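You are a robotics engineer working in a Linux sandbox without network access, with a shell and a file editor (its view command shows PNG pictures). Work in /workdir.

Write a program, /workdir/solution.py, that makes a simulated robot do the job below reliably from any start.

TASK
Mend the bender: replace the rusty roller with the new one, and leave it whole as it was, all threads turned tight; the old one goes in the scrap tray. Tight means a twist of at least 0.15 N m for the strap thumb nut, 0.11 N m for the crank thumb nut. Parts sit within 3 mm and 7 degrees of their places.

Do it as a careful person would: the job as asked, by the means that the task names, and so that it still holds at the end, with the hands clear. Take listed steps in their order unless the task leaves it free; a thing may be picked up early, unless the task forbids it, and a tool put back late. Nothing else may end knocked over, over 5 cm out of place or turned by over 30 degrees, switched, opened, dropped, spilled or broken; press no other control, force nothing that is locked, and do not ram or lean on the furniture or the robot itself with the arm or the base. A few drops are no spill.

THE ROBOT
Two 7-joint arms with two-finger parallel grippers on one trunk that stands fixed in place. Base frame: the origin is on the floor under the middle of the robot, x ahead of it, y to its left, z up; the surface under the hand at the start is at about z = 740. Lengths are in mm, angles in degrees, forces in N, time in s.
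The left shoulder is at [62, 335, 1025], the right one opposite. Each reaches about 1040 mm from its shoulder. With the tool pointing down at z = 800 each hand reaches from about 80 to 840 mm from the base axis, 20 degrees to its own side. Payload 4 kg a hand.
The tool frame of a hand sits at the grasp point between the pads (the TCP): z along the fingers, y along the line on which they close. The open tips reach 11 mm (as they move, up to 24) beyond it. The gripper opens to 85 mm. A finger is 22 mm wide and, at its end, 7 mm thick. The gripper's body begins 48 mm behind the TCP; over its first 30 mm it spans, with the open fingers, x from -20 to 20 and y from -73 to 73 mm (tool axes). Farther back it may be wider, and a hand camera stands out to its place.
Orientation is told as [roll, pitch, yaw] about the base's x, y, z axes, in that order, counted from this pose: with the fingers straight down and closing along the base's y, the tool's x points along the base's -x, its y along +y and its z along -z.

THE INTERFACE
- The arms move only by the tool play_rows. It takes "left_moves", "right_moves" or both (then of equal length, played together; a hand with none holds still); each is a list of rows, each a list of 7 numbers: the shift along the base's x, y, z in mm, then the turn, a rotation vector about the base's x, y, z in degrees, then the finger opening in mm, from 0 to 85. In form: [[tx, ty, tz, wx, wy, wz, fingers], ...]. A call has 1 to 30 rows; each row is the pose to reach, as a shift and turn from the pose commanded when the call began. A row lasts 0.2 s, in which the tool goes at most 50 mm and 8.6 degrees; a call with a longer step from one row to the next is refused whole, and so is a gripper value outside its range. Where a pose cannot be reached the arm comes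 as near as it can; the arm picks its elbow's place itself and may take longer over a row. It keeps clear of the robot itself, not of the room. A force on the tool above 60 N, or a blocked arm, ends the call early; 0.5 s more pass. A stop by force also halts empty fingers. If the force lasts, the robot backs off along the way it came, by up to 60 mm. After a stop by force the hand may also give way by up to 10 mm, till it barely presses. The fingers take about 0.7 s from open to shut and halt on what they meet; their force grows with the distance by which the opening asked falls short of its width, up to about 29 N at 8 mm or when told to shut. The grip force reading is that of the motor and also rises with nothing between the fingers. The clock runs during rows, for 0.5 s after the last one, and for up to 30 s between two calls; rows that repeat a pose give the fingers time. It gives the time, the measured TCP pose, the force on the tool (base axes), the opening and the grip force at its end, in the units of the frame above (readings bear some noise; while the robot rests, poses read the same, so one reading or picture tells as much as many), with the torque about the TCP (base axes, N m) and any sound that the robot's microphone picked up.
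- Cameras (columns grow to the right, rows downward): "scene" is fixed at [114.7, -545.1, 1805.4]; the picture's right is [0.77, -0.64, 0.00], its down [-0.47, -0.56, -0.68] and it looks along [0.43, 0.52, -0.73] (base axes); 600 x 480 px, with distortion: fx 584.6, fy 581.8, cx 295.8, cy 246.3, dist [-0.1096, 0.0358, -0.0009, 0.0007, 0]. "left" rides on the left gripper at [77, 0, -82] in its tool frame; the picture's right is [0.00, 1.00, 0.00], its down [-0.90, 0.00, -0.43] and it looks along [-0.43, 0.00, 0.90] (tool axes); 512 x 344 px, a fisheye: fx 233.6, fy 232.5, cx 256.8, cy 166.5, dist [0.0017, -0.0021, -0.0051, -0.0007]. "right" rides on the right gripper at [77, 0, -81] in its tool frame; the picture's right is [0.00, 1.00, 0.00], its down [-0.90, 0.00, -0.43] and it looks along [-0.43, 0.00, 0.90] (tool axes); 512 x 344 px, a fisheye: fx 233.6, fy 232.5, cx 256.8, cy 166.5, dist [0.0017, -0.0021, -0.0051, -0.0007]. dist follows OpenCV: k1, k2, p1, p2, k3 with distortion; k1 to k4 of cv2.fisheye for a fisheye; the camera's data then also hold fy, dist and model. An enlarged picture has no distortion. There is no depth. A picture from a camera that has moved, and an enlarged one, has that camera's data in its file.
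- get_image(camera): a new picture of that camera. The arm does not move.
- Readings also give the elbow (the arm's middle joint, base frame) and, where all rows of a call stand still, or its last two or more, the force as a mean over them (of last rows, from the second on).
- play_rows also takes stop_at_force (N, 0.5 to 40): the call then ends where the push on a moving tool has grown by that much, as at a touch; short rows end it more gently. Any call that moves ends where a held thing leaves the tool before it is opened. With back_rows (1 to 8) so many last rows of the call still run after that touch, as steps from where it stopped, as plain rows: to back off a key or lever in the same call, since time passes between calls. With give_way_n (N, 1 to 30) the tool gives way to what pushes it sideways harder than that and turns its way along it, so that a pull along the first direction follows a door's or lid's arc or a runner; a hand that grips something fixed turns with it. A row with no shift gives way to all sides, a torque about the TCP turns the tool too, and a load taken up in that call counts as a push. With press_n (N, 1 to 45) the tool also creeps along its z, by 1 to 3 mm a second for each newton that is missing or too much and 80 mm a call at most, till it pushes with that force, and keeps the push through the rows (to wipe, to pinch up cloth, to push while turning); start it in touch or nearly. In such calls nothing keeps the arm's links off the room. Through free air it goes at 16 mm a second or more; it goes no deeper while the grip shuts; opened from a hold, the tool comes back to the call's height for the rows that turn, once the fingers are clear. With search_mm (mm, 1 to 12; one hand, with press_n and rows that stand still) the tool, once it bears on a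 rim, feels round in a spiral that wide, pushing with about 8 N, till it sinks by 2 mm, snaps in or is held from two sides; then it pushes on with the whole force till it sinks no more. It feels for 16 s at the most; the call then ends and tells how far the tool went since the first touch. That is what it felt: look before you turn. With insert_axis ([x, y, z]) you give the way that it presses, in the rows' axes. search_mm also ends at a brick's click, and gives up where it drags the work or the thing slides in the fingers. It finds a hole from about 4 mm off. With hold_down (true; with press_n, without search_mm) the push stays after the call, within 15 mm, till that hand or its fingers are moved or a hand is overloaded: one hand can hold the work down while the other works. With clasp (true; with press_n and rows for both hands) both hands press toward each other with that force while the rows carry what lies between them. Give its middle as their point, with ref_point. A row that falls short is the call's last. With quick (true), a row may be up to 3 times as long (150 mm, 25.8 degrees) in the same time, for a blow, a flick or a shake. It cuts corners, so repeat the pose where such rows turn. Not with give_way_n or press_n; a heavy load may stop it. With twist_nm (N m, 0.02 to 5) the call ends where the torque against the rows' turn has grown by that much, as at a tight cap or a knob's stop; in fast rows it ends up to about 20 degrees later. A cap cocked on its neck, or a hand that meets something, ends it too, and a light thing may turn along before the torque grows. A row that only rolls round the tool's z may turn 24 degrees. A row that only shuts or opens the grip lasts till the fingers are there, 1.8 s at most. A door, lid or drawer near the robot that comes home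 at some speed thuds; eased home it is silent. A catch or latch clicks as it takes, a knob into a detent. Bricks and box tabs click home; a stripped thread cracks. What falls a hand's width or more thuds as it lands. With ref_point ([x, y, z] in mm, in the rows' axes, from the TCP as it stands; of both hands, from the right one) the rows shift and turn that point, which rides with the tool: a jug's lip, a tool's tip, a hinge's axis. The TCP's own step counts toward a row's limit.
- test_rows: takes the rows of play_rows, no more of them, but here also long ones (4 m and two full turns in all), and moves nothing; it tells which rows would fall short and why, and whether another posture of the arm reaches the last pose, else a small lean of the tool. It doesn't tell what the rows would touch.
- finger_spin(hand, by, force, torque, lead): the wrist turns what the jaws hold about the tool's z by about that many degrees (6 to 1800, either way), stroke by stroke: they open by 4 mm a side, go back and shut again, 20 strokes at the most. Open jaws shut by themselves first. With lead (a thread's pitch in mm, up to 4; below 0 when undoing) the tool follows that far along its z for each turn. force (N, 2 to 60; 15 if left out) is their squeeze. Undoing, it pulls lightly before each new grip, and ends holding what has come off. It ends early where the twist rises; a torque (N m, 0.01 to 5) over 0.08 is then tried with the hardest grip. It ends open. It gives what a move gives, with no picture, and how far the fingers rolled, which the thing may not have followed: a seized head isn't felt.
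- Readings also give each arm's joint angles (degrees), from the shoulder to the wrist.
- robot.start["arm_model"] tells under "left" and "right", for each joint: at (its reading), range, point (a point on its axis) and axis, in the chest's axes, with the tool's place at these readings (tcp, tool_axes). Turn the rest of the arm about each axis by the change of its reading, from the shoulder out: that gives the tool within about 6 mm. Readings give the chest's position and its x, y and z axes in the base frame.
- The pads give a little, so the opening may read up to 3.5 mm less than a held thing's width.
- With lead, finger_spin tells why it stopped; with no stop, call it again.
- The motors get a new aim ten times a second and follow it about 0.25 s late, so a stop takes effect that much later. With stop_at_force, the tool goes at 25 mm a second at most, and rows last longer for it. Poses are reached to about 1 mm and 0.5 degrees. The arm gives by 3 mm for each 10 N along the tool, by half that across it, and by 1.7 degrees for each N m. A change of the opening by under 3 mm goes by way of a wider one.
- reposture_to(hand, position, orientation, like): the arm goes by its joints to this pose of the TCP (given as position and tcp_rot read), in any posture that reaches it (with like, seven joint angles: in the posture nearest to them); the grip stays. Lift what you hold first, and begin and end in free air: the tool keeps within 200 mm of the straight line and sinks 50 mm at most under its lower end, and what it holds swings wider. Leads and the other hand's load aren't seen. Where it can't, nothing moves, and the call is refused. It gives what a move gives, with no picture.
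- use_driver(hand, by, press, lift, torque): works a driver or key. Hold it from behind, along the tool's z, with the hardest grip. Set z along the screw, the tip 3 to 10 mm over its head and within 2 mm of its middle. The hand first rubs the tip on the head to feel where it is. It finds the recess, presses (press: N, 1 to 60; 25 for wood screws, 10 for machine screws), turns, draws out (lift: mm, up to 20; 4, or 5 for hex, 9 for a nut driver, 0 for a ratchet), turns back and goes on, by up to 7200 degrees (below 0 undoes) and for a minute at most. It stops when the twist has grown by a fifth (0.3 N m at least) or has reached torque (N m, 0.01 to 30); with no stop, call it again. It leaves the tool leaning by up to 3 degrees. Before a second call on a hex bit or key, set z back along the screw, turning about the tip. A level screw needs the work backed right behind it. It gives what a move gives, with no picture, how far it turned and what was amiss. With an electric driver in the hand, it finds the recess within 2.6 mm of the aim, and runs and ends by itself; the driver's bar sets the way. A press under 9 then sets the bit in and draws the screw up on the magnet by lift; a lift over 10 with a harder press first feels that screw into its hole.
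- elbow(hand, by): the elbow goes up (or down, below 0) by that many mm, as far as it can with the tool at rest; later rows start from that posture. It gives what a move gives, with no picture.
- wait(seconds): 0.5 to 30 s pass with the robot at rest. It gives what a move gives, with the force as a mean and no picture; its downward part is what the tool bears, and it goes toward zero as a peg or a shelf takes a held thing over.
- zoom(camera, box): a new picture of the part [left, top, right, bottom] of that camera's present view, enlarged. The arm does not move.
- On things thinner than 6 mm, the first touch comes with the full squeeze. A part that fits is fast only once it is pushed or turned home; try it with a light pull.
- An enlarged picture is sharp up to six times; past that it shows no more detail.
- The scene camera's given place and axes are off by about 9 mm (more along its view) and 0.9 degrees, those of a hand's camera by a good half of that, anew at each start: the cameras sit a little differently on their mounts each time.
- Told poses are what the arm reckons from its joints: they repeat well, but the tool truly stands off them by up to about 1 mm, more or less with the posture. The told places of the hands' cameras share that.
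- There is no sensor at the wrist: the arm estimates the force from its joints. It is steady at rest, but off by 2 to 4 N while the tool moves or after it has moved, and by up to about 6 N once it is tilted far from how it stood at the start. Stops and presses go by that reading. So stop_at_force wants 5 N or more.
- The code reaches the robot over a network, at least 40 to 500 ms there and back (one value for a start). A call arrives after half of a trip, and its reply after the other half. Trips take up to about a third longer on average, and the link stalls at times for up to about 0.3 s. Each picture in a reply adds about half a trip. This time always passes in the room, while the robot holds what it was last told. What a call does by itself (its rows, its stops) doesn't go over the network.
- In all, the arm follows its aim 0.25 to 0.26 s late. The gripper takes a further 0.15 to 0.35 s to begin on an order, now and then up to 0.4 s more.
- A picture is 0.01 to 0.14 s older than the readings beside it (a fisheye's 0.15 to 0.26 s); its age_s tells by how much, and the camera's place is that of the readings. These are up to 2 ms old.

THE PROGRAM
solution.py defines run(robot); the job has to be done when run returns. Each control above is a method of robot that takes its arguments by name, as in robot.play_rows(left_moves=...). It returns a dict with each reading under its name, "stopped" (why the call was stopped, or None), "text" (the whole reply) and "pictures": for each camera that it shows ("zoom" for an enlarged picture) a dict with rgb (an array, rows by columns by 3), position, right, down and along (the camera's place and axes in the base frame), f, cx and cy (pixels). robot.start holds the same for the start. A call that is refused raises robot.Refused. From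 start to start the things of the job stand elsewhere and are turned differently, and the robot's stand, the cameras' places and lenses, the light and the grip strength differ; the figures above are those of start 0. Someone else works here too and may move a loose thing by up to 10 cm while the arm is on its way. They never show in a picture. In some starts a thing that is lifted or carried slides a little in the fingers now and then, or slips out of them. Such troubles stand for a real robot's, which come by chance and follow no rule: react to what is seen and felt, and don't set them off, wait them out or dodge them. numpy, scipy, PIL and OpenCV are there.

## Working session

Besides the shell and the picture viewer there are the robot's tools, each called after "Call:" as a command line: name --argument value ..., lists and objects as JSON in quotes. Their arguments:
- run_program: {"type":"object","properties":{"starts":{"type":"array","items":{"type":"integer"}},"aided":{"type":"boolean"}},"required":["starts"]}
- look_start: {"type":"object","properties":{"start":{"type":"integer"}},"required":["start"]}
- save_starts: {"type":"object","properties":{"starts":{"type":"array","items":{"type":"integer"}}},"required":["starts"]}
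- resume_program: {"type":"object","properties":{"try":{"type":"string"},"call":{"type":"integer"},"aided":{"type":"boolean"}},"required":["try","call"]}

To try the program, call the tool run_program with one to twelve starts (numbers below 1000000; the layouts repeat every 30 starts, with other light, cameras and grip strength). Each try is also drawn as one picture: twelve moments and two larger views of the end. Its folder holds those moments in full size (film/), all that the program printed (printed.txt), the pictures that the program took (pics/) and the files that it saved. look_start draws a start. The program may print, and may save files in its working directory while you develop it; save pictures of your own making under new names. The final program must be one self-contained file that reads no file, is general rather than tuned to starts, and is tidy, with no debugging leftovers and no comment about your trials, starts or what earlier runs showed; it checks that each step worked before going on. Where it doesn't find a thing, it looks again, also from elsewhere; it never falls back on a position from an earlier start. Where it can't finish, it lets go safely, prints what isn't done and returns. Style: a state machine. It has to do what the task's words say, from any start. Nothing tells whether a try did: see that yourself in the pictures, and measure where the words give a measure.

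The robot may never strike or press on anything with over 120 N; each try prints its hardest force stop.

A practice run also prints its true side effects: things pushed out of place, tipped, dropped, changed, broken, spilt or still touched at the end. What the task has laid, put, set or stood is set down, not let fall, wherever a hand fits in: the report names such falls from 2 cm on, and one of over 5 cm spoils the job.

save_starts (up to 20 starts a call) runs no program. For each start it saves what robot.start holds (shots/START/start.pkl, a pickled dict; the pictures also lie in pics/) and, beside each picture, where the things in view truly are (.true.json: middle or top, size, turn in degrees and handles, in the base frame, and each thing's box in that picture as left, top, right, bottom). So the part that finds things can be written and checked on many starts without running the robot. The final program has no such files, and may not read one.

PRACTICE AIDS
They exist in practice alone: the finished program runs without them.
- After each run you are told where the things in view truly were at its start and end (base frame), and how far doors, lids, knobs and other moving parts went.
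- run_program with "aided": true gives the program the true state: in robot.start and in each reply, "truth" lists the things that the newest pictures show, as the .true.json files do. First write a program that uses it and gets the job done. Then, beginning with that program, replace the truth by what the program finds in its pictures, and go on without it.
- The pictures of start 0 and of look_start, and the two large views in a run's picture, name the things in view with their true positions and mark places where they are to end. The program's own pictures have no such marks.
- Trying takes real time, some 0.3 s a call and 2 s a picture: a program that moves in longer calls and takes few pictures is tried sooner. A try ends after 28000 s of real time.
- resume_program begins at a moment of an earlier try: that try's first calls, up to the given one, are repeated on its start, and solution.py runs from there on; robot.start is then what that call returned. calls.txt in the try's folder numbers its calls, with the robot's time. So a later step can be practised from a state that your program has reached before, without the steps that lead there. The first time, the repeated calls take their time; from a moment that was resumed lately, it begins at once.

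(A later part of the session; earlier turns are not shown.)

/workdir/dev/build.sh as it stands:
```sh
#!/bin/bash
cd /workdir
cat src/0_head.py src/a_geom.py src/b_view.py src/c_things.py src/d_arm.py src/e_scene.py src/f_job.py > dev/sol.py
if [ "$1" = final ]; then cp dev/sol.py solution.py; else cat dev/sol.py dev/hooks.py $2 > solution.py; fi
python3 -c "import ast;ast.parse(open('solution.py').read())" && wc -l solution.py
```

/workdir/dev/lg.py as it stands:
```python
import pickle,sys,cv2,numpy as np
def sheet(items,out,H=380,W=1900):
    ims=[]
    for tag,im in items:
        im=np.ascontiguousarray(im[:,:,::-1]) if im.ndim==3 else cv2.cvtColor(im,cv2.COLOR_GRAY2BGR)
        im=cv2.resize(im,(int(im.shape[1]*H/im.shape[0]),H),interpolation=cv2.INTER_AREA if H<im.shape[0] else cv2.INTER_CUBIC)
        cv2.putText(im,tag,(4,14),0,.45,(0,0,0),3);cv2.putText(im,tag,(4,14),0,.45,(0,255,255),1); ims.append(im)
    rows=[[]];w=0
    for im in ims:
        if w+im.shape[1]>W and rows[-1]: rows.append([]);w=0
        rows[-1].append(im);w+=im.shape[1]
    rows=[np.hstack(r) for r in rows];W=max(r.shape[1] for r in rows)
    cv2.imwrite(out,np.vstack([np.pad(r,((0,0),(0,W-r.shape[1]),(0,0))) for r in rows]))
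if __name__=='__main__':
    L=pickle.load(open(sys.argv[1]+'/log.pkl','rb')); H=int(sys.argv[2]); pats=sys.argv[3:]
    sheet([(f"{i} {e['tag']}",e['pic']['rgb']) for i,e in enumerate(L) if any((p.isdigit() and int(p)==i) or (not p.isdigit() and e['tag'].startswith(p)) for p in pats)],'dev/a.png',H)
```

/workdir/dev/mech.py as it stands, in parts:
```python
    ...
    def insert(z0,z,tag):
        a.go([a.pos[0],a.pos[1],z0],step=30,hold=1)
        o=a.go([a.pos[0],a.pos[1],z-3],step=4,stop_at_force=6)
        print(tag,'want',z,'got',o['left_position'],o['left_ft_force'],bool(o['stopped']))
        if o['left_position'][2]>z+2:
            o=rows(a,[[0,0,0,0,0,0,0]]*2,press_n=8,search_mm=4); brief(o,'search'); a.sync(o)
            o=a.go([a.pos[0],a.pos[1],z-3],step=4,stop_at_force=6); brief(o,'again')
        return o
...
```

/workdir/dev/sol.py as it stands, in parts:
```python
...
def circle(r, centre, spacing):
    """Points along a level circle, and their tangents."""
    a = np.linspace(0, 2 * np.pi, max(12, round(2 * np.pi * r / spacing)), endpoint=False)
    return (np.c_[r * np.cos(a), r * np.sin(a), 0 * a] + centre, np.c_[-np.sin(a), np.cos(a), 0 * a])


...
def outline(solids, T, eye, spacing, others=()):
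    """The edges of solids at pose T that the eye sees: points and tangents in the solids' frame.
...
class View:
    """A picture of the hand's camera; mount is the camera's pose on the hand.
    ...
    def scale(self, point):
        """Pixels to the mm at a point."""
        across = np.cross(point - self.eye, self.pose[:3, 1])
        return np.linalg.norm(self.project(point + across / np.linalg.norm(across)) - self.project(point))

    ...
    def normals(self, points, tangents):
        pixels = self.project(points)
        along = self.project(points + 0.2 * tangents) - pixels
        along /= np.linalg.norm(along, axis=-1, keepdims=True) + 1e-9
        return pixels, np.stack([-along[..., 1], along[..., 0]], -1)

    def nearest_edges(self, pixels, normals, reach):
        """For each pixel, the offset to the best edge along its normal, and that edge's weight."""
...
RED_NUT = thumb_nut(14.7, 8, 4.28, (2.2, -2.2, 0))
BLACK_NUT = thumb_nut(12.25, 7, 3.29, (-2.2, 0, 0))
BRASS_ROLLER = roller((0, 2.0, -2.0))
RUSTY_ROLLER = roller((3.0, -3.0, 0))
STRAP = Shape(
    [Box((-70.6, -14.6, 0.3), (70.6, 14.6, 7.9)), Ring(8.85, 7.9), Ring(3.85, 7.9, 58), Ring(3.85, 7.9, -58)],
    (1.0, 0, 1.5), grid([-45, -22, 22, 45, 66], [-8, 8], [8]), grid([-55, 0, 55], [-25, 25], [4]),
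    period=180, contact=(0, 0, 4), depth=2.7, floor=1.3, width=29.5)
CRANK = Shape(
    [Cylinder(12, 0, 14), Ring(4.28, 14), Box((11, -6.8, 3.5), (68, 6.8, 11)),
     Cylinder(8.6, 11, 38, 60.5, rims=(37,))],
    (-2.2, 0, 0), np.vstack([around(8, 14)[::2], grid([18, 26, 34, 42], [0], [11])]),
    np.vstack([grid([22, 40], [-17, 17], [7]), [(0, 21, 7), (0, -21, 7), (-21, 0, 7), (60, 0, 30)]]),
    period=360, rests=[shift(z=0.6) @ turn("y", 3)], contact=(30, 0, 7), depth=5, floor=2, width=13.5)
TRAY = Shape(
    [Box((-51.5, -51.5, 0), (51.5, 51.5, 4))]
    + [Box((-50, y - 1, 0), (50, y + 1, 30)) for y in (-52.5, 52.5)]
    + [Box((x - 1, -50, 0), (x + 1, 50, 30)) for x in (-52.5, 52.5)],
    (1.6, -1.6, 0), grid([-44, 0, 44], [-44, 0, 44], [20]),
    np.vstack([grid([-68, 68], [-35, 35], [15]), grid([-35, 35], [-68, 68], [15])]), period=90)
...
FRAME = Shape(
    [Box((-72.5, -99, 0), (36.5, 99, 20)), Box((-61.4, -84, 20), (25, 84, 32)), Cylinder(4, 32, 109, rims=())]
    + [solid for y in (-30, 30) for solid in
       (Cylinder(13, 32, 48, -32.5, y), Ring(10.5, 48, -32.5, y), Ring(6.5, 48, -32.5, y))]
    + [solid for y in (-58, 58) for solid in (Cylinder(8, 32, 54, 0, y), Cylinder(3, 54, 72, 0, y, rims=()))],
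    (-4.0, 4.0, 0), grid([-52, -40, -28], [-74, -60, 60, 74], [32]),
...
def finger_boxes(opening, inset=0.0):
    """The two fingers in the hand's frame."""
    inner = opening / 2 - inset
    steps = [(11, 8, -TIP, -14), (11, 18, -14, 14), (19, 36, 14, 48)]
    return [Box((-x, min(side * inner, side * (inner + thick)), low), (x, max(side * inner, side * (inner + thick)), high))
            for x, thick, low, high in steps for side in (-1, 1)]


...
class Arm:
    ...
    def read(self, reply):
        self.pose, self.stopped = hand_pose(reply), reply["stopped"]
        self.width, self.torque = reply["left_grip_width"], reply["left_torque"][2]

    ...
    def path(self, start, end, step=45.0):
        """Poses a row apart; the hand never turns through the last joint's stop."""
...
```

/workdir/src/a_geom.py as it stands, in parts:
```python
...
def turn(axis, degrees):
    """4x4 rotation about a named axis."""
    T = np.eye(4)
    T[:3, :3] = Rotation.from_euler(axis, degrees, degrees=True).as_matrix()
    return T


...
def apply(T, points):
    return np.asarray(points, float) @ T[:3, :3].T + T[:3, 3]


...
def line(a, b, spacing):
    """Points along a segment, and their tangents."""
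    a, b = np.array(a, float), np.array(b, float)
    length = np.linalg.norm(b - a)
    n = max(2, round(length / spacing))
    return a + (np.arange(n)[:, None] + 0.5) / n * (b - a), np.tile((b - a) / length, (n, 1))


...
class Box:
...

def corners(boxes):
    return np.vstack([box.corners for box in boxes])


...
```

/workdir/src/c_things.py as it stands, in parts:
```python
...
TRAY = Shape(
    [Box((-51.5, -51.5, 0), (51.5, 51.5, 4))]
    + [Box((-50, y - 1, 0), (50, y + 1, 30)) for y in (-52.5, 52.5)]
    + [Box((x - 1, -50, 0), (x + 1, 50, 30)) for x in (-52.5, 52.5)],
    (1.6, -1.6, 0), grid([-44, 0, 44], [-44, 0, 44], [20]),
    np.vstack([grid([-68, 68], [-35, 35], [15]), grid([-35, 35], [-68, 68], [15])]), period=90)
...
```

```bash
LOG = []; CUR = {'truth': [], 't': 0, 'job': None, 'calls': 0}
NAMES = {'crank': 'bender crank', 'left strap thumb nut': 'strap thumb nut', 'right strap thumb nut': 'strap thumb nut', 'bender': 'guide roller'}
def R1(v, n=1): return str(np.round(np.asarray(v, float), n).tolist()).replace(' ', '')
class Proxy:
    def __init__(s, r): s.r = r; s.start = r.start; s.Refused = r.Refused
    def __getattr__(s, n):
        f = getattr(s.r, n)
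        def g(**k):
            o = f(**k); CUR['calls'] += 1
            if 't' in o: CUR['t'] = o['t']; CUR['o'] = {a: b for a, b in o.items() if a.startswith('left')}
            if 'left_elbow' in o: CUR['elbow'] = max(CUR.get('elbow', 0), o['left_elbow'][1])
            if o.get('truth') and n in ('zoom', 'get_image'): CUR['truth'] = o['truth']
            if n in ('zoom', 'get_image'):
                p = dict(list(o['pictures'].values())[0]); p['rgb'] = cv2.imencode('.png', p['rgb'])[1]
                j = CUR['job']
                LOG.append(dict(pic=p, hand=j.arm.pose, mount=j.arm.mount, width=j.arm.width, truth=o.get('truth'), state=CUR.get('state'), part=j.part and j.part.name, t=CUR['t'], grip=j.scene.grip, held=j.scene.held and j.scene.held.name, poses={t.name: t.pose for t in j.scene.things}))
            extra = [l for l in o['text'].split('\n') if l and not l.startswith(('left', 'right', 'chest', 't:', 'stops so'))] if 't' in o else []
            if extra and not ('stop_at_force' in k and 'left the' not in o['text']): print('      !', CUR['calls'], n, '; '.join(extra)[:170])
            return o
        return g
def verr(thing, pose):
    ts = [t for t in CUR['truth'] if t['name'] == NAMES.get(thing.name, thing.name) and 'centre' in t]
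    if not ts or thing.name == 'bender': return ''
    p = apply(pose, thing.shape.points); c = apply(pose, (thing.shape.points.min(0) + thing.shape.points.max(0)) / 2)
    if thing.name == 'crank': c = apply(pose, (29.5, 0, 20))
    t = min(ts, key=lambda t: np.linalg.norm(c - t['centre']))
    y = f" dyaw {wrap(yaw_of(pose) - t['yaw'], thing.shape.period):.1f}" if thing.shape.period else ''
    return f"err {R1(c - t['centre'])}{y} tilt {t['tilt']}"
def hook(cls, name):
    def deco(f):
        orig = getattr(cls, name)
        def g(self, *a, **k): return f(orig, self, *a, **k)
        g.__name__ = name; setattr(cls, name, g)
    return deco
@hook(Scene, 'refine')
def _(orig, s, thing, guess, view, half, rise=0, **k):
    pose, met = orig(s, thing, guess, view, half, rise, **k); LOG[-1].update(fit=(thing.name, guess, pose, met))
    print(f'    see#{len(LOG)-1} {thing.name} met {met:.2f} at {R1(pose[:3,3])} yaw {yaw_of(pose):.1f} tilt {tilt_of(pose):.0f}', verr(thing, pose)); return pose, met
@hook(Scene, 'measure_grip')
def _(orig, s):
    g = s.grip; ok = orig(s); LOG[-1].update(fit=(s.held.name, s.arm.pose @ g, s.arm.pose @ s.grip, ok))
    print(f'    hand#{len(LOG)-1} {s.held.name} ok {ok} slid {R1(row(g, s.grip, 0)[:6])} yaw {yaw_of(s.arm.pose):.0f}', verr(s.held, s.arm.pose @ s.grip)); return ok
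@hook(Scene, 'search')
def _(orig, s, thing):
    print('    search', thing.name); return orig(s, thing)
@hook(Job, 'push_home')
def _(orig, s, hand):
    ok = orig(s, hand); print(f'    push {ok} off {R1(s.arm.pose[:3,3] - hand[:3,3])} F {CUR["o"]["left_ft_force"]}'); return ok
@hook(Arm, 'feel_for_hole')
def _(orig, s):
    a = s.pose; orig(s); print('    spiral', R1(s.pose[:3, 3] - a[:3, 3]))
_likely = likely_poses
def likely_poses(view, shape, spots, *a, **k):
    f = _likely(view, shape, spots, *a, **k); print(f'    likely#{len(LOG)-1}', [(round(float(m), 2), R1(p[:3, 3], 0), round(tilt_of(p))) for m, p in f[:3]]); return f
def make_job(robot): job = Job(robot); return job, job.begin
def run(robot):
    robot = Proxy(robot); job, state = make_job(robot); CUR['job'] = job
    try:
        while state:
            CUR['state'] = state.__name__; t0 = time.process_time()
            if state.__name__ != 'plan': print(f"{CUR['t']:.0f}s c{CUR['calls']} {state.__name__} {job.part and job.part.name}")
            try:
                name = state.__name__; state = state()
                if name == 'calibrate': print('    bender', R1(job.scene.bender.pose[:3, 3]), round(yaw_of(job.scene.bender.pose), 2), 'mount', R1(job.arm.mount[:3, 3]), verr(job.scene.upper[-1], job.scene.upper[-1].pose))
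                if name == 'tighten': print('    twist felt', round(job.twist_felt, 2))
            except (Trouble, robot.Refused) as trouble:
                state = job.recover(trouble)
    except Exception:
        print(traceback.format_exc())
    finally:
        print('END t', CUR['t'], 'calls', CUR['calls'], 'elbow', CUR.get('elbow'), 'cpu', round(time.process_time()))
        pickle.dump(LOG, open('log.pkl', 'wb'))
E
dev/build.sh && cat > dev/t7.py <<'E'
import time,pickle,sys
exec(open('/workdir/dev/sol.py').read())
from lg import sheet
for s in (1,4,5,9):
    L=pickle.load(open(f'../runs/012_start{s}/log.pkl','rb')); C,T=pickle.load(open(f'cal{s}.pkl','rb'))
    for i,shapes in ((0,[('bender',FRAME),('new roller',BRASS_ROLLER),('scrap tray',TRAY)]),(28,[('top strap',STRAP),('bender crank',CRANK),('strap thumb nut',BLACK_NUT),('crank thumb nut',RED_NUT)])):
        if i>=len(L): continue
        e=L[i]; v=View(e['pic'],hand_pose(e['o']),C); x,y=T[:2,3]
        for n,sh in shapes:
            t0=time.time()
            if n=='bender': spots=grid(np.arange(300,800,8),np.arange(-150,450,8),[BENCH]); tr=[(x,y)]
            else:
                spots=grid(x+np.arange(-FRONT,300,5),y+np.arange(-440,WALL,5),[BENCH]); spots=spots[cKDTree(apply(T,FRAME.points)[:,:2]).query(spots[:,:2])[0]>6]; tr=[t['centre'][:2] for t in e['truth'] if t['name']==n]
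            f=likely_poses(v,sh,spots)
            print(s,n,np.round(tr).tolist(),[(round(float(m),2),p[:2,3].astype(int).tolist(),round(yaw_of(p))) for m,p in f[:3]],round(time.time()-t0,1))
E
cd dev && python3 t7.py
```

```text
1336 solution.py
1 bender [[546.0, 110.0]] [(0.74, [546, 110], 0), (0.41, [512, 110], 179), (0.26, [484, 110], 178)] 4.0
1 new roller [[417.0, 27.0]] [(0.79, [416, 28], 0), (0.31, [428, 31], 0), (0.11, [425, 38], 0)] 0.1
1 scrap tray [[598.0, -91.0]] [(0.13, [582, -94], 1), (0.08, [572, -102], 75), (0.08, [575, -34], 37)] 2.5
1 top strap [[406.0, 170.0]] [(0.87, [405, 171], 90), (0.37, [408, 113], 92), (0.2, [613, -109], 69)] 1.6
1 bender crank [[526.0, 269.0]] [(0.73, [556, 269], 180), (0.59, [341, 87], -178), (0.51, [373, 171], 175)] 2.0
1 strap thumb nut [[546.0, 350.0], [466.0, 350.0]] [(0.81, [466, 351], 0), (0.79, [547, 351], 0), (0.59, [555, 269], 0)] 0.1
1 crank thumb nut [[626.0, 270.0]] [(0.93, [627, 270], 0), (0.53, [417, 28], 0), (0.29, [488, 282], 0)] 0.1
4 bender [[545.0, 160.0]] [(0.73, [546, 160], 0), (0.37, [510, 160], 180), (0.34, [552, 158], -5)] 3.9
4 new roller [[621.0, 337.0]] [(0.83, [620, 336], 0), (0.38, [618, 326], 0), (0.1, [612, 324], 0)] 0.1
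4 scrap tray [[606.0, -75.0]] [(0.34, [602, -73], 11), (0.22, [597, -57], 95), (0.22, [590, -81], 85)] 2.4
4 top strap [[407.0, 140.0]] [(0.87, [406, 139], 90), (0.45, [406, 131], 90), (0.38, [407, 158], 90)] 1.6
4 bender crank [[526.0, 320.0]] [(0.72, [557, 319], 179), (0.53, [376, 114], 176), (0.45, [374, 216], 142)] 2.2
4 strap thumb nut [[467.0, 400.0], [397.0, 321.0]] [(0.81, [466, 399], 0), (0.79, [396, 320], 0), (0.6, [555, 318], 0)] 0.1
4 crank thumb nut [[547.0, 400.0]] [(0.89, [545, 398], 0), (0.48, [545, 402], 0), (0.48, [618, 333], 0)] 0.1
5 bender [[496.0, 110.0]] [(0.74, [496, 110], 0), (0.34, [462, 110], 180), (0.31, [448, 110], 179)] 3.7
5 new roller [[570.0, 209.0]] [(0.85, [571, 209], 0), (0.21, [568, 201], 0)] 0.1
5 scrap tray [[623.0, -56.0]] [] 0.3
5 top strap [[356.0, 89.0]] [(0.87, [356, 89], 90), (0.37, [354, 66], 90), (0.3, [303, 37], 23)] 1.6
5 bender crank [[476.0, 270.0]] [(0.74, [506, 271], -178), (0.48, [318, 155], 175), (0.47, [328, 52], -139)] 2.1
5 strap thumb nut [[417.0, 350.0], [576.0, 350.0]] [(0.83, [576, 350], 0), (0.81, [417, 349], 0), (0.65, [506, 270], 0)] 0.1
5 crank thumb nut [[496.0, 350.0]] [(0.9, [496, 349], 0), (0.34, [496, 341], 0), (0.33, [439, 282], 0)] 0.1
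9 bender [[446.0, 160.0]] [(0.73, [446, 160], 0), (0.39, [408, 160], 180), (0.39, [410, 160], 180)] 3.8
9 new roller [[302.0, 299.0]] [(0.7, [303, 299], 0), (0.31, [313, 292], 0), (0.14, [658, 351], 0)] 0.1
9 scrap tray [[480.0, -50.0]] [(0.5, [480, -46], 4), (0.24, [472, -36], 85), (0.22, [465, -42], 75)] 2.5
9 top strap [[306.0, 140.0]] [(0.88, [305, 142], 90), (0.49, [305, 132], 90), (0.46, [229, -28], 90)] 1.6
9 bender crank [[426.0, 320.0]] [(0.71, [455, 321], 179), (0.38, [223, 100], 6), (0.36, [231, 57], 47)] 2.1
9 strap thumb nut [[447.0, 400.0], [366.0, 400.0]] [(0.81, [445, 401], 0), (0.78, [365, 401], 0), (0.62, [455, 321], 0)] 0.1
9 crank thumb nut [[526.0, 319.0]] [(0.69, [524, 321], 0), (0.47, [303, 299], 0), (0.34, [390, 332], 0)] 0.1
```

```bash
cd /workdir && python3 - <<'E'
s=open('src/a_geom.py').read()
s=s.replace('''def corners(boxes):''','''class Bin:
    """A square open box with thin walls and rounded corners."""

    def __init__(self, half, high, floor):
        self.half, self.high = half, high
        self.sides = [Box((-half, -half, 0), (half, half, floor))]
        for at in (1 - half, half - 1):
            self.sides += [Box((at - 1, -half, 0), (at + 1, half, high)), Box((-half, at - 1, 0), (half, at + 1, high))]

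    def edges(self, eye, spacing):
        side = [(self.half, 6 - self.half), (self.half, self.half - 6)]
        return [line(*apply(turn("z", yaw), [(*xy, z) for xy in side]), spacing)
                for yaw in range(0, 360, 90) for z in (0, self.high)]

    def hides(self, points, eye):
        return np.any([side.hides(points, eye) for side in self.sides], 0)

    def fill(self, spacing):
        return np.vstack([side.fill(2 * spacing) for side in self.sides])


def corners(boxes):''')
open('src/a_geom.py','w').write(s)
s=open('src/c_things.py').read()
a=s.index("    [Box((-51.5"); b=s.index("    (1.6, -1.6, 0)")
s=s[:a]+"    [Bin(53.3, 30, 4)], "+s[b+4:]
open('src/c_things.py','w').write(s)
E
dev/build.sh; cd dev; python3 t7.py | grep tray
```

```text
1354 solution.py
1 scrap tray [[598.0, -91.0]] [(0.2, [582, -84], 7), (0.17, [567, -101], 17), (0.13, [578, -82], 75)] 1.1
4 scrap tray [[606.0, -75.0]] [(0.42, [602, -75], 17), (0.31, [594, -79], 85), (0.28, [597, -57], 95)] 1.3
5 scrap tray [[623.0, -56.0]] [] 0.3
9 scrap tray [[480.0, -50.0]] [(0.66, [480, -48], 7), (0.34, [470, -36], 85), (0.33, [465, -42], 75)] 1.3
```

Call:
run_program --starts '[0,9]' --aided true

```text
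start 0: the program ran to its end; ended at 569 s after 213 calls; force stops 0; side effects: fb strap is still touched; picture: runs/013_start0/film.png
truly, at the start (base frame, mm): guide roller middle [563.0, 190.0, 780.0], turned -90.0 degrees; guide roller middle [563.0, 130.0, 780.0], turned -90.0 degrees; new roller middle [698.0, 292.0, 766.0], turned 3.0 degrees; top strap middle [596.0, 160.0, 798.0], turned -90.0 degrees; bender crank middle [566.0, 160.0, 843.0], turned 180.0 degrees; strap thumb nut middle [596.0, 218.0, 809.0], turned -90.0 degrees; strap thumb nut middle [596.0, 102.0, 809.0], turned -90.0 degrees; crank thumb nut middle [596.0, 160.0, 846.0], turned -90.0 degrees; rusty roller middle [596.0, 160.0, 798.0], turned -90.0 degrees; tray top [610.0, -60.0, 744.0], turned -123.0 degrees; scrap tray middle [610.0, -60.0, 755.0], turned -123.0 degrees; leaflet middle [860.0, 287.0, 873.0], turned -95.0 degrees
truly, at the end (base frame, mm): guide roller middle [563.0, 190.0, 780.0], turned -90.0 degrees; guide roller middle [563.0, 130.0, 780.0], turned -90.0 degrees; new roller middle [698.0, 292.0, 766.0], turned 3.0 degrees; top strap middle [596.0, 160.0, 909.0], turned -90.0 degrees; bender crank middle [482.0, 335.0, 759.0], turned 180.0 degrees; strap thumb nut middle [450.0, 155.0, 747.0], turned -140.0 degrees; strap thumb nut middle [467.0, 80.0, 747.0], turned 151.0 degrees; crank thumb nut middle [587.0, 381.0, 747.0], turned -172.0 degrees; rusty roller middle [596.0, 160.0, 798.0], turned -90.0 degrees; tray top [610.0, -60.0, 744.0], turned -123.0 degrees; scrap tray middle [610.0, -60.0, 755.0], turned -123.0 degrees; leaflet middle [860.0, 287.0, 873.0], turned -95.0 degrees
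,740.0]', 0), (0.3, '[741.0,-214.0,740.0]', 0)]
    see#9 new roller met 0.97 at [697.4,292.7,740.0] yaw 0.0 tilt 0 err [-0.4,0.7,-0.7] tilt 0
59s c28 unscrew crank thumb nut
155s c54 lift crank thumb nut
156s c55 park crank thumb nut
170s c61 survey crank
178s c65 take crank
    see#11 crank met 0.79 at [595.0,161.0,824.0] yaw -176.7 tilt 0 err [-0.5,0.3,1.0] dyaw 0.3 tilt 3
    see#12 crank met 0.77 at [595.6,161.1,824.0] yaw -176.8 tilt 0 err [0.1,0.4,1.0] dyaw 0.2 tilt 3
189s c74 lift crank
191s c75 park crank
200s c80 survey left strap thumb nut
206s c84 unscrew left strap thumb nut
Mishap: the left strap thumb nut does not come off.
368s c132 get_clear left strap thumb nut
374s c134 survey left strap thumb nut
381s c138 unscrew left strap thumb nut
396s c146 lift left strap thumb nut
398s c147 park left strap thumb nut
412s c153 survey right strap thumb nut
418s c157 unscrew right strap thumb nut
516s c183 lift right strap thumb nut
517s c184 park right strap thumb nut
531s c190 survey top strap
538s c194 take top strap
    see#17 top strap met 0.65 at [595.6,160.7,794.0] yaw 90.4 tilt 0 err [-0.4,0.7,0.1] dyaw 0.4 tilt 0
    see#18 top strap met 0.93 at [595.7,160.6,794.0] yaw 90.2 tilt 0 err [-0.3,0.6,0.1] dyaw 0.2 tilt 0
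552s c203 lift top strap
556s c204 park top strap
Mishap: there is no room to put the top strap down.
556s c204 get_clear top strap
559s c205 park top strap
Mishap: there is no room to put the top strap down.
559s c205 get_clear top strap
560s c206 park top strap
Mishap: there is no room to put the top strap down.
560s c206 get_clear top strap
561s c207 park top strap
Mishap: there is no room to put the top strap down.
561s c207 get_clear top strap
562s c208 park top strap
Mishap: there is no room to put the top strap down.
562s c208 get_clear top strap
564s c209 park top strap
Mishap: there is no room to put the top strap down.
564s c209 get_clear top strap
565s c210 park top strap
Mishap: there is no room to put the top strap down.
565s c210 get_clear top strap
566s c211 park top strap
Mishap: there is no room to put the top strap down.
566s c211 get_clear top strap
567s c212 park top strap
Mishap: there is no room to put the top strap down.
567s c212 get_clear top strap
568s c213 park top strap
Mishap: there is no room to put the top strap down.
568s c213 give_up top strap
Not done: rusty roller, new roller, top strap, right strap thumb nut, left strap thumb nut, crank, crank thumb nut.
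END t 568.4 calls 213 elbow 450.1 cpu 17

start 9: the program ran to its end; ended at 980 s after 466 calls; force stops 0; side effects: none; picture: runs/013_start9/film.png
truly, at the start (base frame, mm): guide roller middle [414.0, 190.0, 780.0], turned -90.0 degrees; guide roller middle [414.0, 130.0, 780.0], turned -90.0 degrees; new roller middle [302.0, 299.0, 766.0], turned 144.0 degrees; top strap middle [446.0, 160.0, 798.0], turned -90.0 degrees; bender crank middle [416.0, 160.0, 843.0], turned 180.0 degrees; strap thumb nut middle [446.0, 218.0, 809.0], turned -90.0 degrees; strap thumb nut middle [446.0, 102.0, 809.0], turned -90.0 degrees; crank thumb nut middle [446.0, 160.0, 846.0], turned -90.0 degrees; rusty roller middle [446.0, 160.0, 798.0], turned -90.0 degrees; tray top [480.0, -50.0, 744.0], turned -83.0 degrees; scrap tray middle [480.0, -50.0, 755.0], turned -83.0 degrees; leaflet middle [719.0, 269.0, 873.0], turned -94.0 degrees
truly, at the end (base frame, mm): guide roller middle [414.0, 190.0, 780.0], turned -90.0 degrees; guide roller middle [414.0, 130.0, 780.0], turned -90.0 degrees; new roller middle [446.0, 160.0, 798.0], turned 31.0 degrees; top strap middle [446.0, 160.0, 798.0], turned -90.0 degrees; bender crank middle [417.0, 163.0, 844.0], turned 174.0 degrees; strap thumb nut middle [446.0, 218.0, 809.0], turned -71.0 degrees; strap thumb nut middle [446.0, 102.0, 809.0], turned -178.0 degrees; crank thumb nut middle [446.0, 160.0, 846.0], turned -32.0 degrees; rusty roller middle [481.0, -50.0, 770.0], turned -111.0 degrees; tray top [480.0, -50.0, 744.0], turned -83.0 degrees; leaflet middle [719.0, 269.0, 873.0], turned -94.0 degrees; scrap tray middle [480.0, -50.0, 755.0], turned -83.0 degrees; ukulele neck block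 middle [588.0, -240.0, 766.0], turned -90.0 degrees
,214.5,740.0] yaw 154.8 tilt 0 err [-0.1,0.5,0.5] tilt 0
682s c327 lift left strap thumb nut
684s c328 put_on left strap thumb nut
    hand#46 left strap thumb nut ok True slid [1.1,0.1,-1.1,-0.0,0.4,0.0] yaw -17 err [1.2,0.3,-1.1] tilt 0
    push True off [0.9,-0.5,-1.2] F [0.3, 0.2, 0.3]
695s c336 start_thread left strap thumb nut
705s c341 tighten left strap thumb nut
      ! 364 play_rows stopped in row 12 (left hand): the torque grew by the amount asked; the commanded pose is now the measured one
    twist felt 0.51
795s c369 check_seat left strap thumb nut
    see#47 left strap thumb nut met 0.95 at [445.5,218.3,802.3] yaw 0.3 tilt 0 err [-0.3,0.3,0.8] tilt 0
799s c371 survey crank
806s c375 take crank
    see#49 crank met 0.59 at [316.1,140.3,740.6] yaw -119.5 tilt 3 err [0.1,-0.3,0.0] dyaw 0.5 tilt 3
Mishap: the crank is not where it was.
808s c377 get_clear crank
811s c379 survey crank
815s c383 take crank
    see#51 crank met 0.66 at [316.2,140.5,740.6] yaw -118.6 tilt 3 err [0.6,-0.3,0.0] dyaw 1.4 tilt 3
    see#52 crank met 0.82 at [315.9,140.3,740.6] yaw -119.7 tilt 3 err [-0.2,-0.2,0.0] dyaw 0.3 tilt 3
827s c392 lift crank
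828s c393 put_on crank
    hand#53 crank ok True slid [0.6,-0.1,-0.3,-0.1,-0.2,0.1] yaw -177 err [-1.1,0.4,-0.5] dyaw -0.3 tilt 1
    push True off [-0.0,0.1,-0.5] F [0.3, 0.9, 0.6]
838s c401 check_seat crank
    see#54 crank met 0.67 at [445.9,160.4,825.4] yaw -177.5 tilt 0 err [0.4,0.1,3.4] dyaw 0.5 tilt 4
840s c403 survey crank thumb nut
846s c407 take crank thumb nut
    see#56 crank thumb nut met 0.95 at [363.8,365.4,740.0] yaw 0.0 tilt 0 err [-0.1,0.4,0.5] tilt 0
    see#57 crank thumb nut met 0.90 at [364.1,365.5,740.0] yaw 0.0 tilt 0 err [0.3,0.5,0.5] tilt 0
856s c416 lift crank thumb nut
857s c417 put_on crank thumb nut
    hand#58 crank thumb nut ok True slid [0.2,0.1,-0.4,-0.0,0.7,0.0] yaw -24 err [0.1,-0.1,-1.0] tilt 1
    push True off [0.0,-0.2,-0.3] F [0.7, -0.1, 1.4]
868s c425 start_thread crank thumb nut
877s c430 tighten crank thumb nut
      ! 453 play_rows stopped in row 10 (left hand): the torque grew by the amount asked; the commanded pose is now the measured one
    twist felt 0.66
966s c458 check_seat crank thumb nut
    see#59 crank thumb nut met 0.96 at [445.8,160.3,838.4] yaw 0.3 tilt 0 err [-0.0,0.3,-0.1] tilt 0
972s c461 inspect None
    see#60 crank met 0.85 at [444.0,160.6,824.0] yaw 174.4 tilt 0 err [-2.4,0.4,0.0] dyaw 0.4 tilt 1
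The bender is mended.
END t 979.9 calls 466 elbow 486.0 cpu 28
```

```bash
cd /workdir && head -75 runs/013_start9/printed.txt | cut -c1-150; sed -n '100,112p' runs/013_start0/calls.txt | cut -c1-260; ls runs/013_start0
```

```text
0s c0 begin bender
3s c1 find_bender bender
    likely#0 [(0.64, '[444.0,152.0,740.0]', 0), (0.45, '[408.0,152.0,740.0]', 0), (0.33, '[378.0,152.0,740.0]', 0)]
12s c4 calibrate bender
    see#4 crank met 0.64 at [445.9,160.6,824.0] yaw 179.8 tilt 0 err [0.4,0.7,1.0] dyaw -0.2 tilt 1
    bender [445.9,160.4,740.0] 0.3 mount [-77.2,-5.0,81.6] err [0.0,0.4,-0.5] tilt 0
29s c13 survey crank thumb nut
    search scrap tray
    likely#6 [(0.93, '[483.0,-49.0,740.0]', 0), (0.83, '[484.0,-47.0,740.0]', 0), (0.82, '[481.0,-48.0,740.0]', 0)]
    see#7 scrap tray met 0.89 at [481.1,-48.6,740.0] yaw 7.0 tilt 0 err [1.1,1.4,0.0] dyaw 0.0 tilt 0
    search new roller
    likely#8 [(0.72, '[304.0,299.0,740.0]', 0), (0.29, '[309.0,292.0,740.0]', 0), (0.1, '[644.0,215.0,740.0]', 0)]
    see#9 new roller met 0.91 at [301.5,299.1,740.0] yaw 0.0 tilt 0 err [-0.4,0.1,-0.7] tilt 0
54s c28 unscrew crank thumb nut
139s c54 lift crank thumb nut
140s c55 park crank thumb nut
152s c61 survey crank
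160s c65 take crank
    see#11 crank met 0.76 at [444.7,161.2,824.0] yaw -176.7 tilt 0 err [-0.8,0.5,1.0] dyaw 0.3 tilt 3
    see#12 crank met 0.80 at [445.3,160.7,824.0] yaw -177.1 tilt 0 err [-0.1,0.2,1.0] dyaw -0.1 tilt 3
169s c74 lift crank
171s c75 park crank
179s c80 survey left strap thumb nut
189s c84 unscrew left strap thumb nut
273s c110 lift left strap thumb nut
274s c111 park left strap thumb nut
286s c117 survey right strap thumb nut
294s c121 unscrew right strap thumb nut
379s c147 lift right strap thumb nut
380s c148 park right strap thumb nut
392s c154 survey top strap
    search crank thumb nut
    see#16 crank thumb nut met 0.06 at [431.4,395.6,740.0] yaw -173.2 tilt 0 err [67.3,30.6,0.5] tilt 0
    likely#17 [(0.92, '[366.0,363.0,740.0]', 0), (0.49, '[303.0,296.0,740.0]', 0), (0.2, '[670.0,183.0,740.0]', 0)]
    see#18 crank thumb nut met 0.95 at [364.0,365.4,740.0] yaw 0.0 tilt 0 err [0.1,0.4,0.5] tilt 0
408s c166 take top strap
    see#19 top strap met 0.72 at [445.8,160.4,794.0] yaw 90.4 tilt 0 err [-0.2,0.4,0.1] dyaw 0.4 tilt 0
    see#20 top strap met 0.87 at [445.8,160.1,794.0] yaw 90.1 tilt 0 err [-0.2,0.1,0.1] dyaw 0.1 tilt 0
420s c175 lift top strap
423s c176 park top strap
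431s c181 survey rusty roller
439s c185 take rusty roller
    see#22 rusty roller met 0.87 at [445.9,160.2,772.0] yaw 0.3 tilt 0 err [0.0,0.2,-0.7] tilt 0
    see#23 rusty roller met 0.90 at [445.7,160.1,772.0] yaw 0.3 tilt 0 err [-0.2,0.1,-0.7] tilt 0
448s c194 lift rusty roller
452s c195 scrap rusty roller
    see#24 scrap tray met 0.90 at [481.1,-50.7,740.0] yaw 7.3 tilt 0 err [1.1,-0.7,0.0] dyaw 0.3 tilt 0
    see#25 scrap tray met 0.68 at [482.1,-47.9,740.0] yaw 7.2 tilt 0 err [2.1,2.1,0.0] dyaw 0.2 tilt 0
461s c203 check_scrap rusty roller
    see#26 rusty roller met 0.89 at [480.9,-50.1,744.0] yaw 137.5 tilt 0 err [-0.2,-0.0,-0.7] tilt 0
    see#27 scrap tray met 0.93 at [481.3,-48.2,740.0] yaw 7.2 tilt 0 err [1.3,1.8,0.0] dyaw 0.2 tilt 0
464s c207 survey new roller
469s c211 take new roller
    see#29 new roller met 0.95 at [301.6,298.9,740.0] yaw 0.0 tilt 0 err [-0.2,-0.1,-0.7] tilt 0
    see#30 new roller met 0.95 at [301.5,299.0,740.0] yaw 0.0 tilt 0 err [-0.4,-0.0,-0.7] tilt 0
481s c220 lift new roller
482s c221 put_on new roller
    hand#31 new roller ok True slid [-0.2,0.1,0.1,0.1,-0.1,0.0] yaw 156 err [-0.1,0.3,-0.6] tilt 0
    push True off [0.1,-0.3,0.1] F [-0.5, 0.1, 1.3]
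496s c229 check_seat new roller
    see#32 new roller met 0.95 at [445.9,160.2,771.8] yaw 0.3 tilt 0 err [0.0,0.2,-0.9] tilt 0
499s c232 survey top strap
503s c236 take top strap
    see#34 top strap met 0.74 at [480.6,380.8,740.0] yaw 89.8 tilt 0 err [-0.4,-0.2,0.1] dyaw -0.2 tilt 0
    see#35 top strap met 0.90 at [480.6,380.2,740.0] yaw 89.7 tilt 0 err [-0.4,-0.8,0.1] dyaw -0.3 tilt 0
514s c245 lift top strap
516s c246 put_on top strap
    hand#36 top strap ok True slid [0.8,0.3,-0.9,-0.0,-0.6,0.1] yaw -90 err [-0.7,-0.3,-1.1] dyaw 0.1 tilt 0
    push True off [-0.2,-0.1,-1.4] F [0.1, -0.6, 1.2]
527s c254 check_seat top strap
    see#37 top strap met 0.85 at [445.8,160.3,794.4] yaw 90.4 tilt 0 err [-0.2,0.3,0.5] dyaw 0.4 tilt 0
532s c257 survey right strap thumb nut
536s c261 take right strap thumb nut
    see#39 right strap thumb nut met 0.98 at [392.4,320.2,740.0] yaw 177.4 tilt 0 err [0.2,-0.8,0.5] tilt 0
    see#40 right strap thumb nut met 0.95 at [392.1,320.3,740.0] yaw 177.4 tilt 0 err [-0.1,-0.7,0.5] tilt 0
100 263.6 s play_rows
101 268.4 s play_rows
102 273.2 s play_rows
103 278.2 s play_rows
104 283.5 s play_rows
105 288.3 s play_rows
106 289.4 s play_rows
107 290.4 s play_rows
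108 295.3 s play_rows
109 300.1 s play_rows
110 301.9 s play_rows
111 302.9 s play_rows
112 307.9 s play_rows
calls.txt
film
film.png
log.pkl
pics
printed.txt
solution.py
```

```bash
cd /workdir/dev && cat > ov.py <<'E'
import time,pickle,sys
exec(open('/workdir/dev/sol.py').read())
sys.path.insert(0,'/workdir/dev')
from lg import sheet
SH={'crank':CRANK,'top strap':STRAP,'scrap tray':TRAY,'new roller':BRASS_ROLLER,'rusty roller':RUSTY_ROLLER,'crank thumb nut':RED_NUT,'left strap thumb nut':BLACK_NUT,'right strap thumb nut':BLACK_NUT,'bender':FRAME}
def load(run):
    L=pickle.load(open(f'/workdir/runs/{run}/log.pkl','rb'))
    return L
def getview(e,held=True):
    p=dict(e['pic']); p['rgb']=cv2.imdecode(p['rgb'],1); ih=[(finger_boxes(e['width'],1.0),e['hand'])]
    if held and e['held'] and not ('fit' in e and e['fit'][0]==e['held']): ih.append((SH[e['held']].solids,e['hand']@e['grip']))
    return View(p,e['hand'],e['mount'],ih)
def others(e,name): return [(SH[n].solids,T) for n,T in e['poses'].items() if T is not None and n!=name and n!=e['held']]
def overlay(e,pose=None,name=None,k=3,crop=True,solids=None):
    v=getview(e); im=cv2.resize(v.rgb,None,fx=k,fy=k,interpolation=cv2.INTER_CUBIC)
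    if 'fit' not in e and pose is None: return v.rgb
    name=name or e['fit'][0]; T=e['fit'][2] if pose is None else pose
    p,t=outline(solids or SH[name].solids,T,v.eye,1.0,others(e,name)+list(v.in_hand)); u,n=v.normals(apply(T,p),t@T[:3,:3].T)
    sc=v.scale(T[:3,3]); off,w=v.nearest_edges(u,n,0.5*sc); ok=(np.abs(off)<max(.45*sc,1))*w
    for a,o in zip(u,ok): cv2.circle(im,tuple(int(round(x)) for x in np.clip((a+.5)*k-.5,-9,9999)),2,(0,255,0) if o>.5 else (255,0,255),-1)
    if crop:
        a=np.maximum(u.min(0)*k-30,0).astype(int); b=(u.max(0)*k+30).astype(int); im=im[a[1]:b[1],a[0]:b[0]]
    return im
if __name__=='__main__':
    L=load(sys.argv[1]); H=int(sys.argv[2])
    sheet([(i,overlay(L[abs(int(i))],crop=int(i)>0)) for i in sys.argv[3:]],'/workdir/dev/a.png',H)
E
python3 ov.py 013_start9 480 11 12 49 52 53 54 34 36 25
```

```text
(no output)
```

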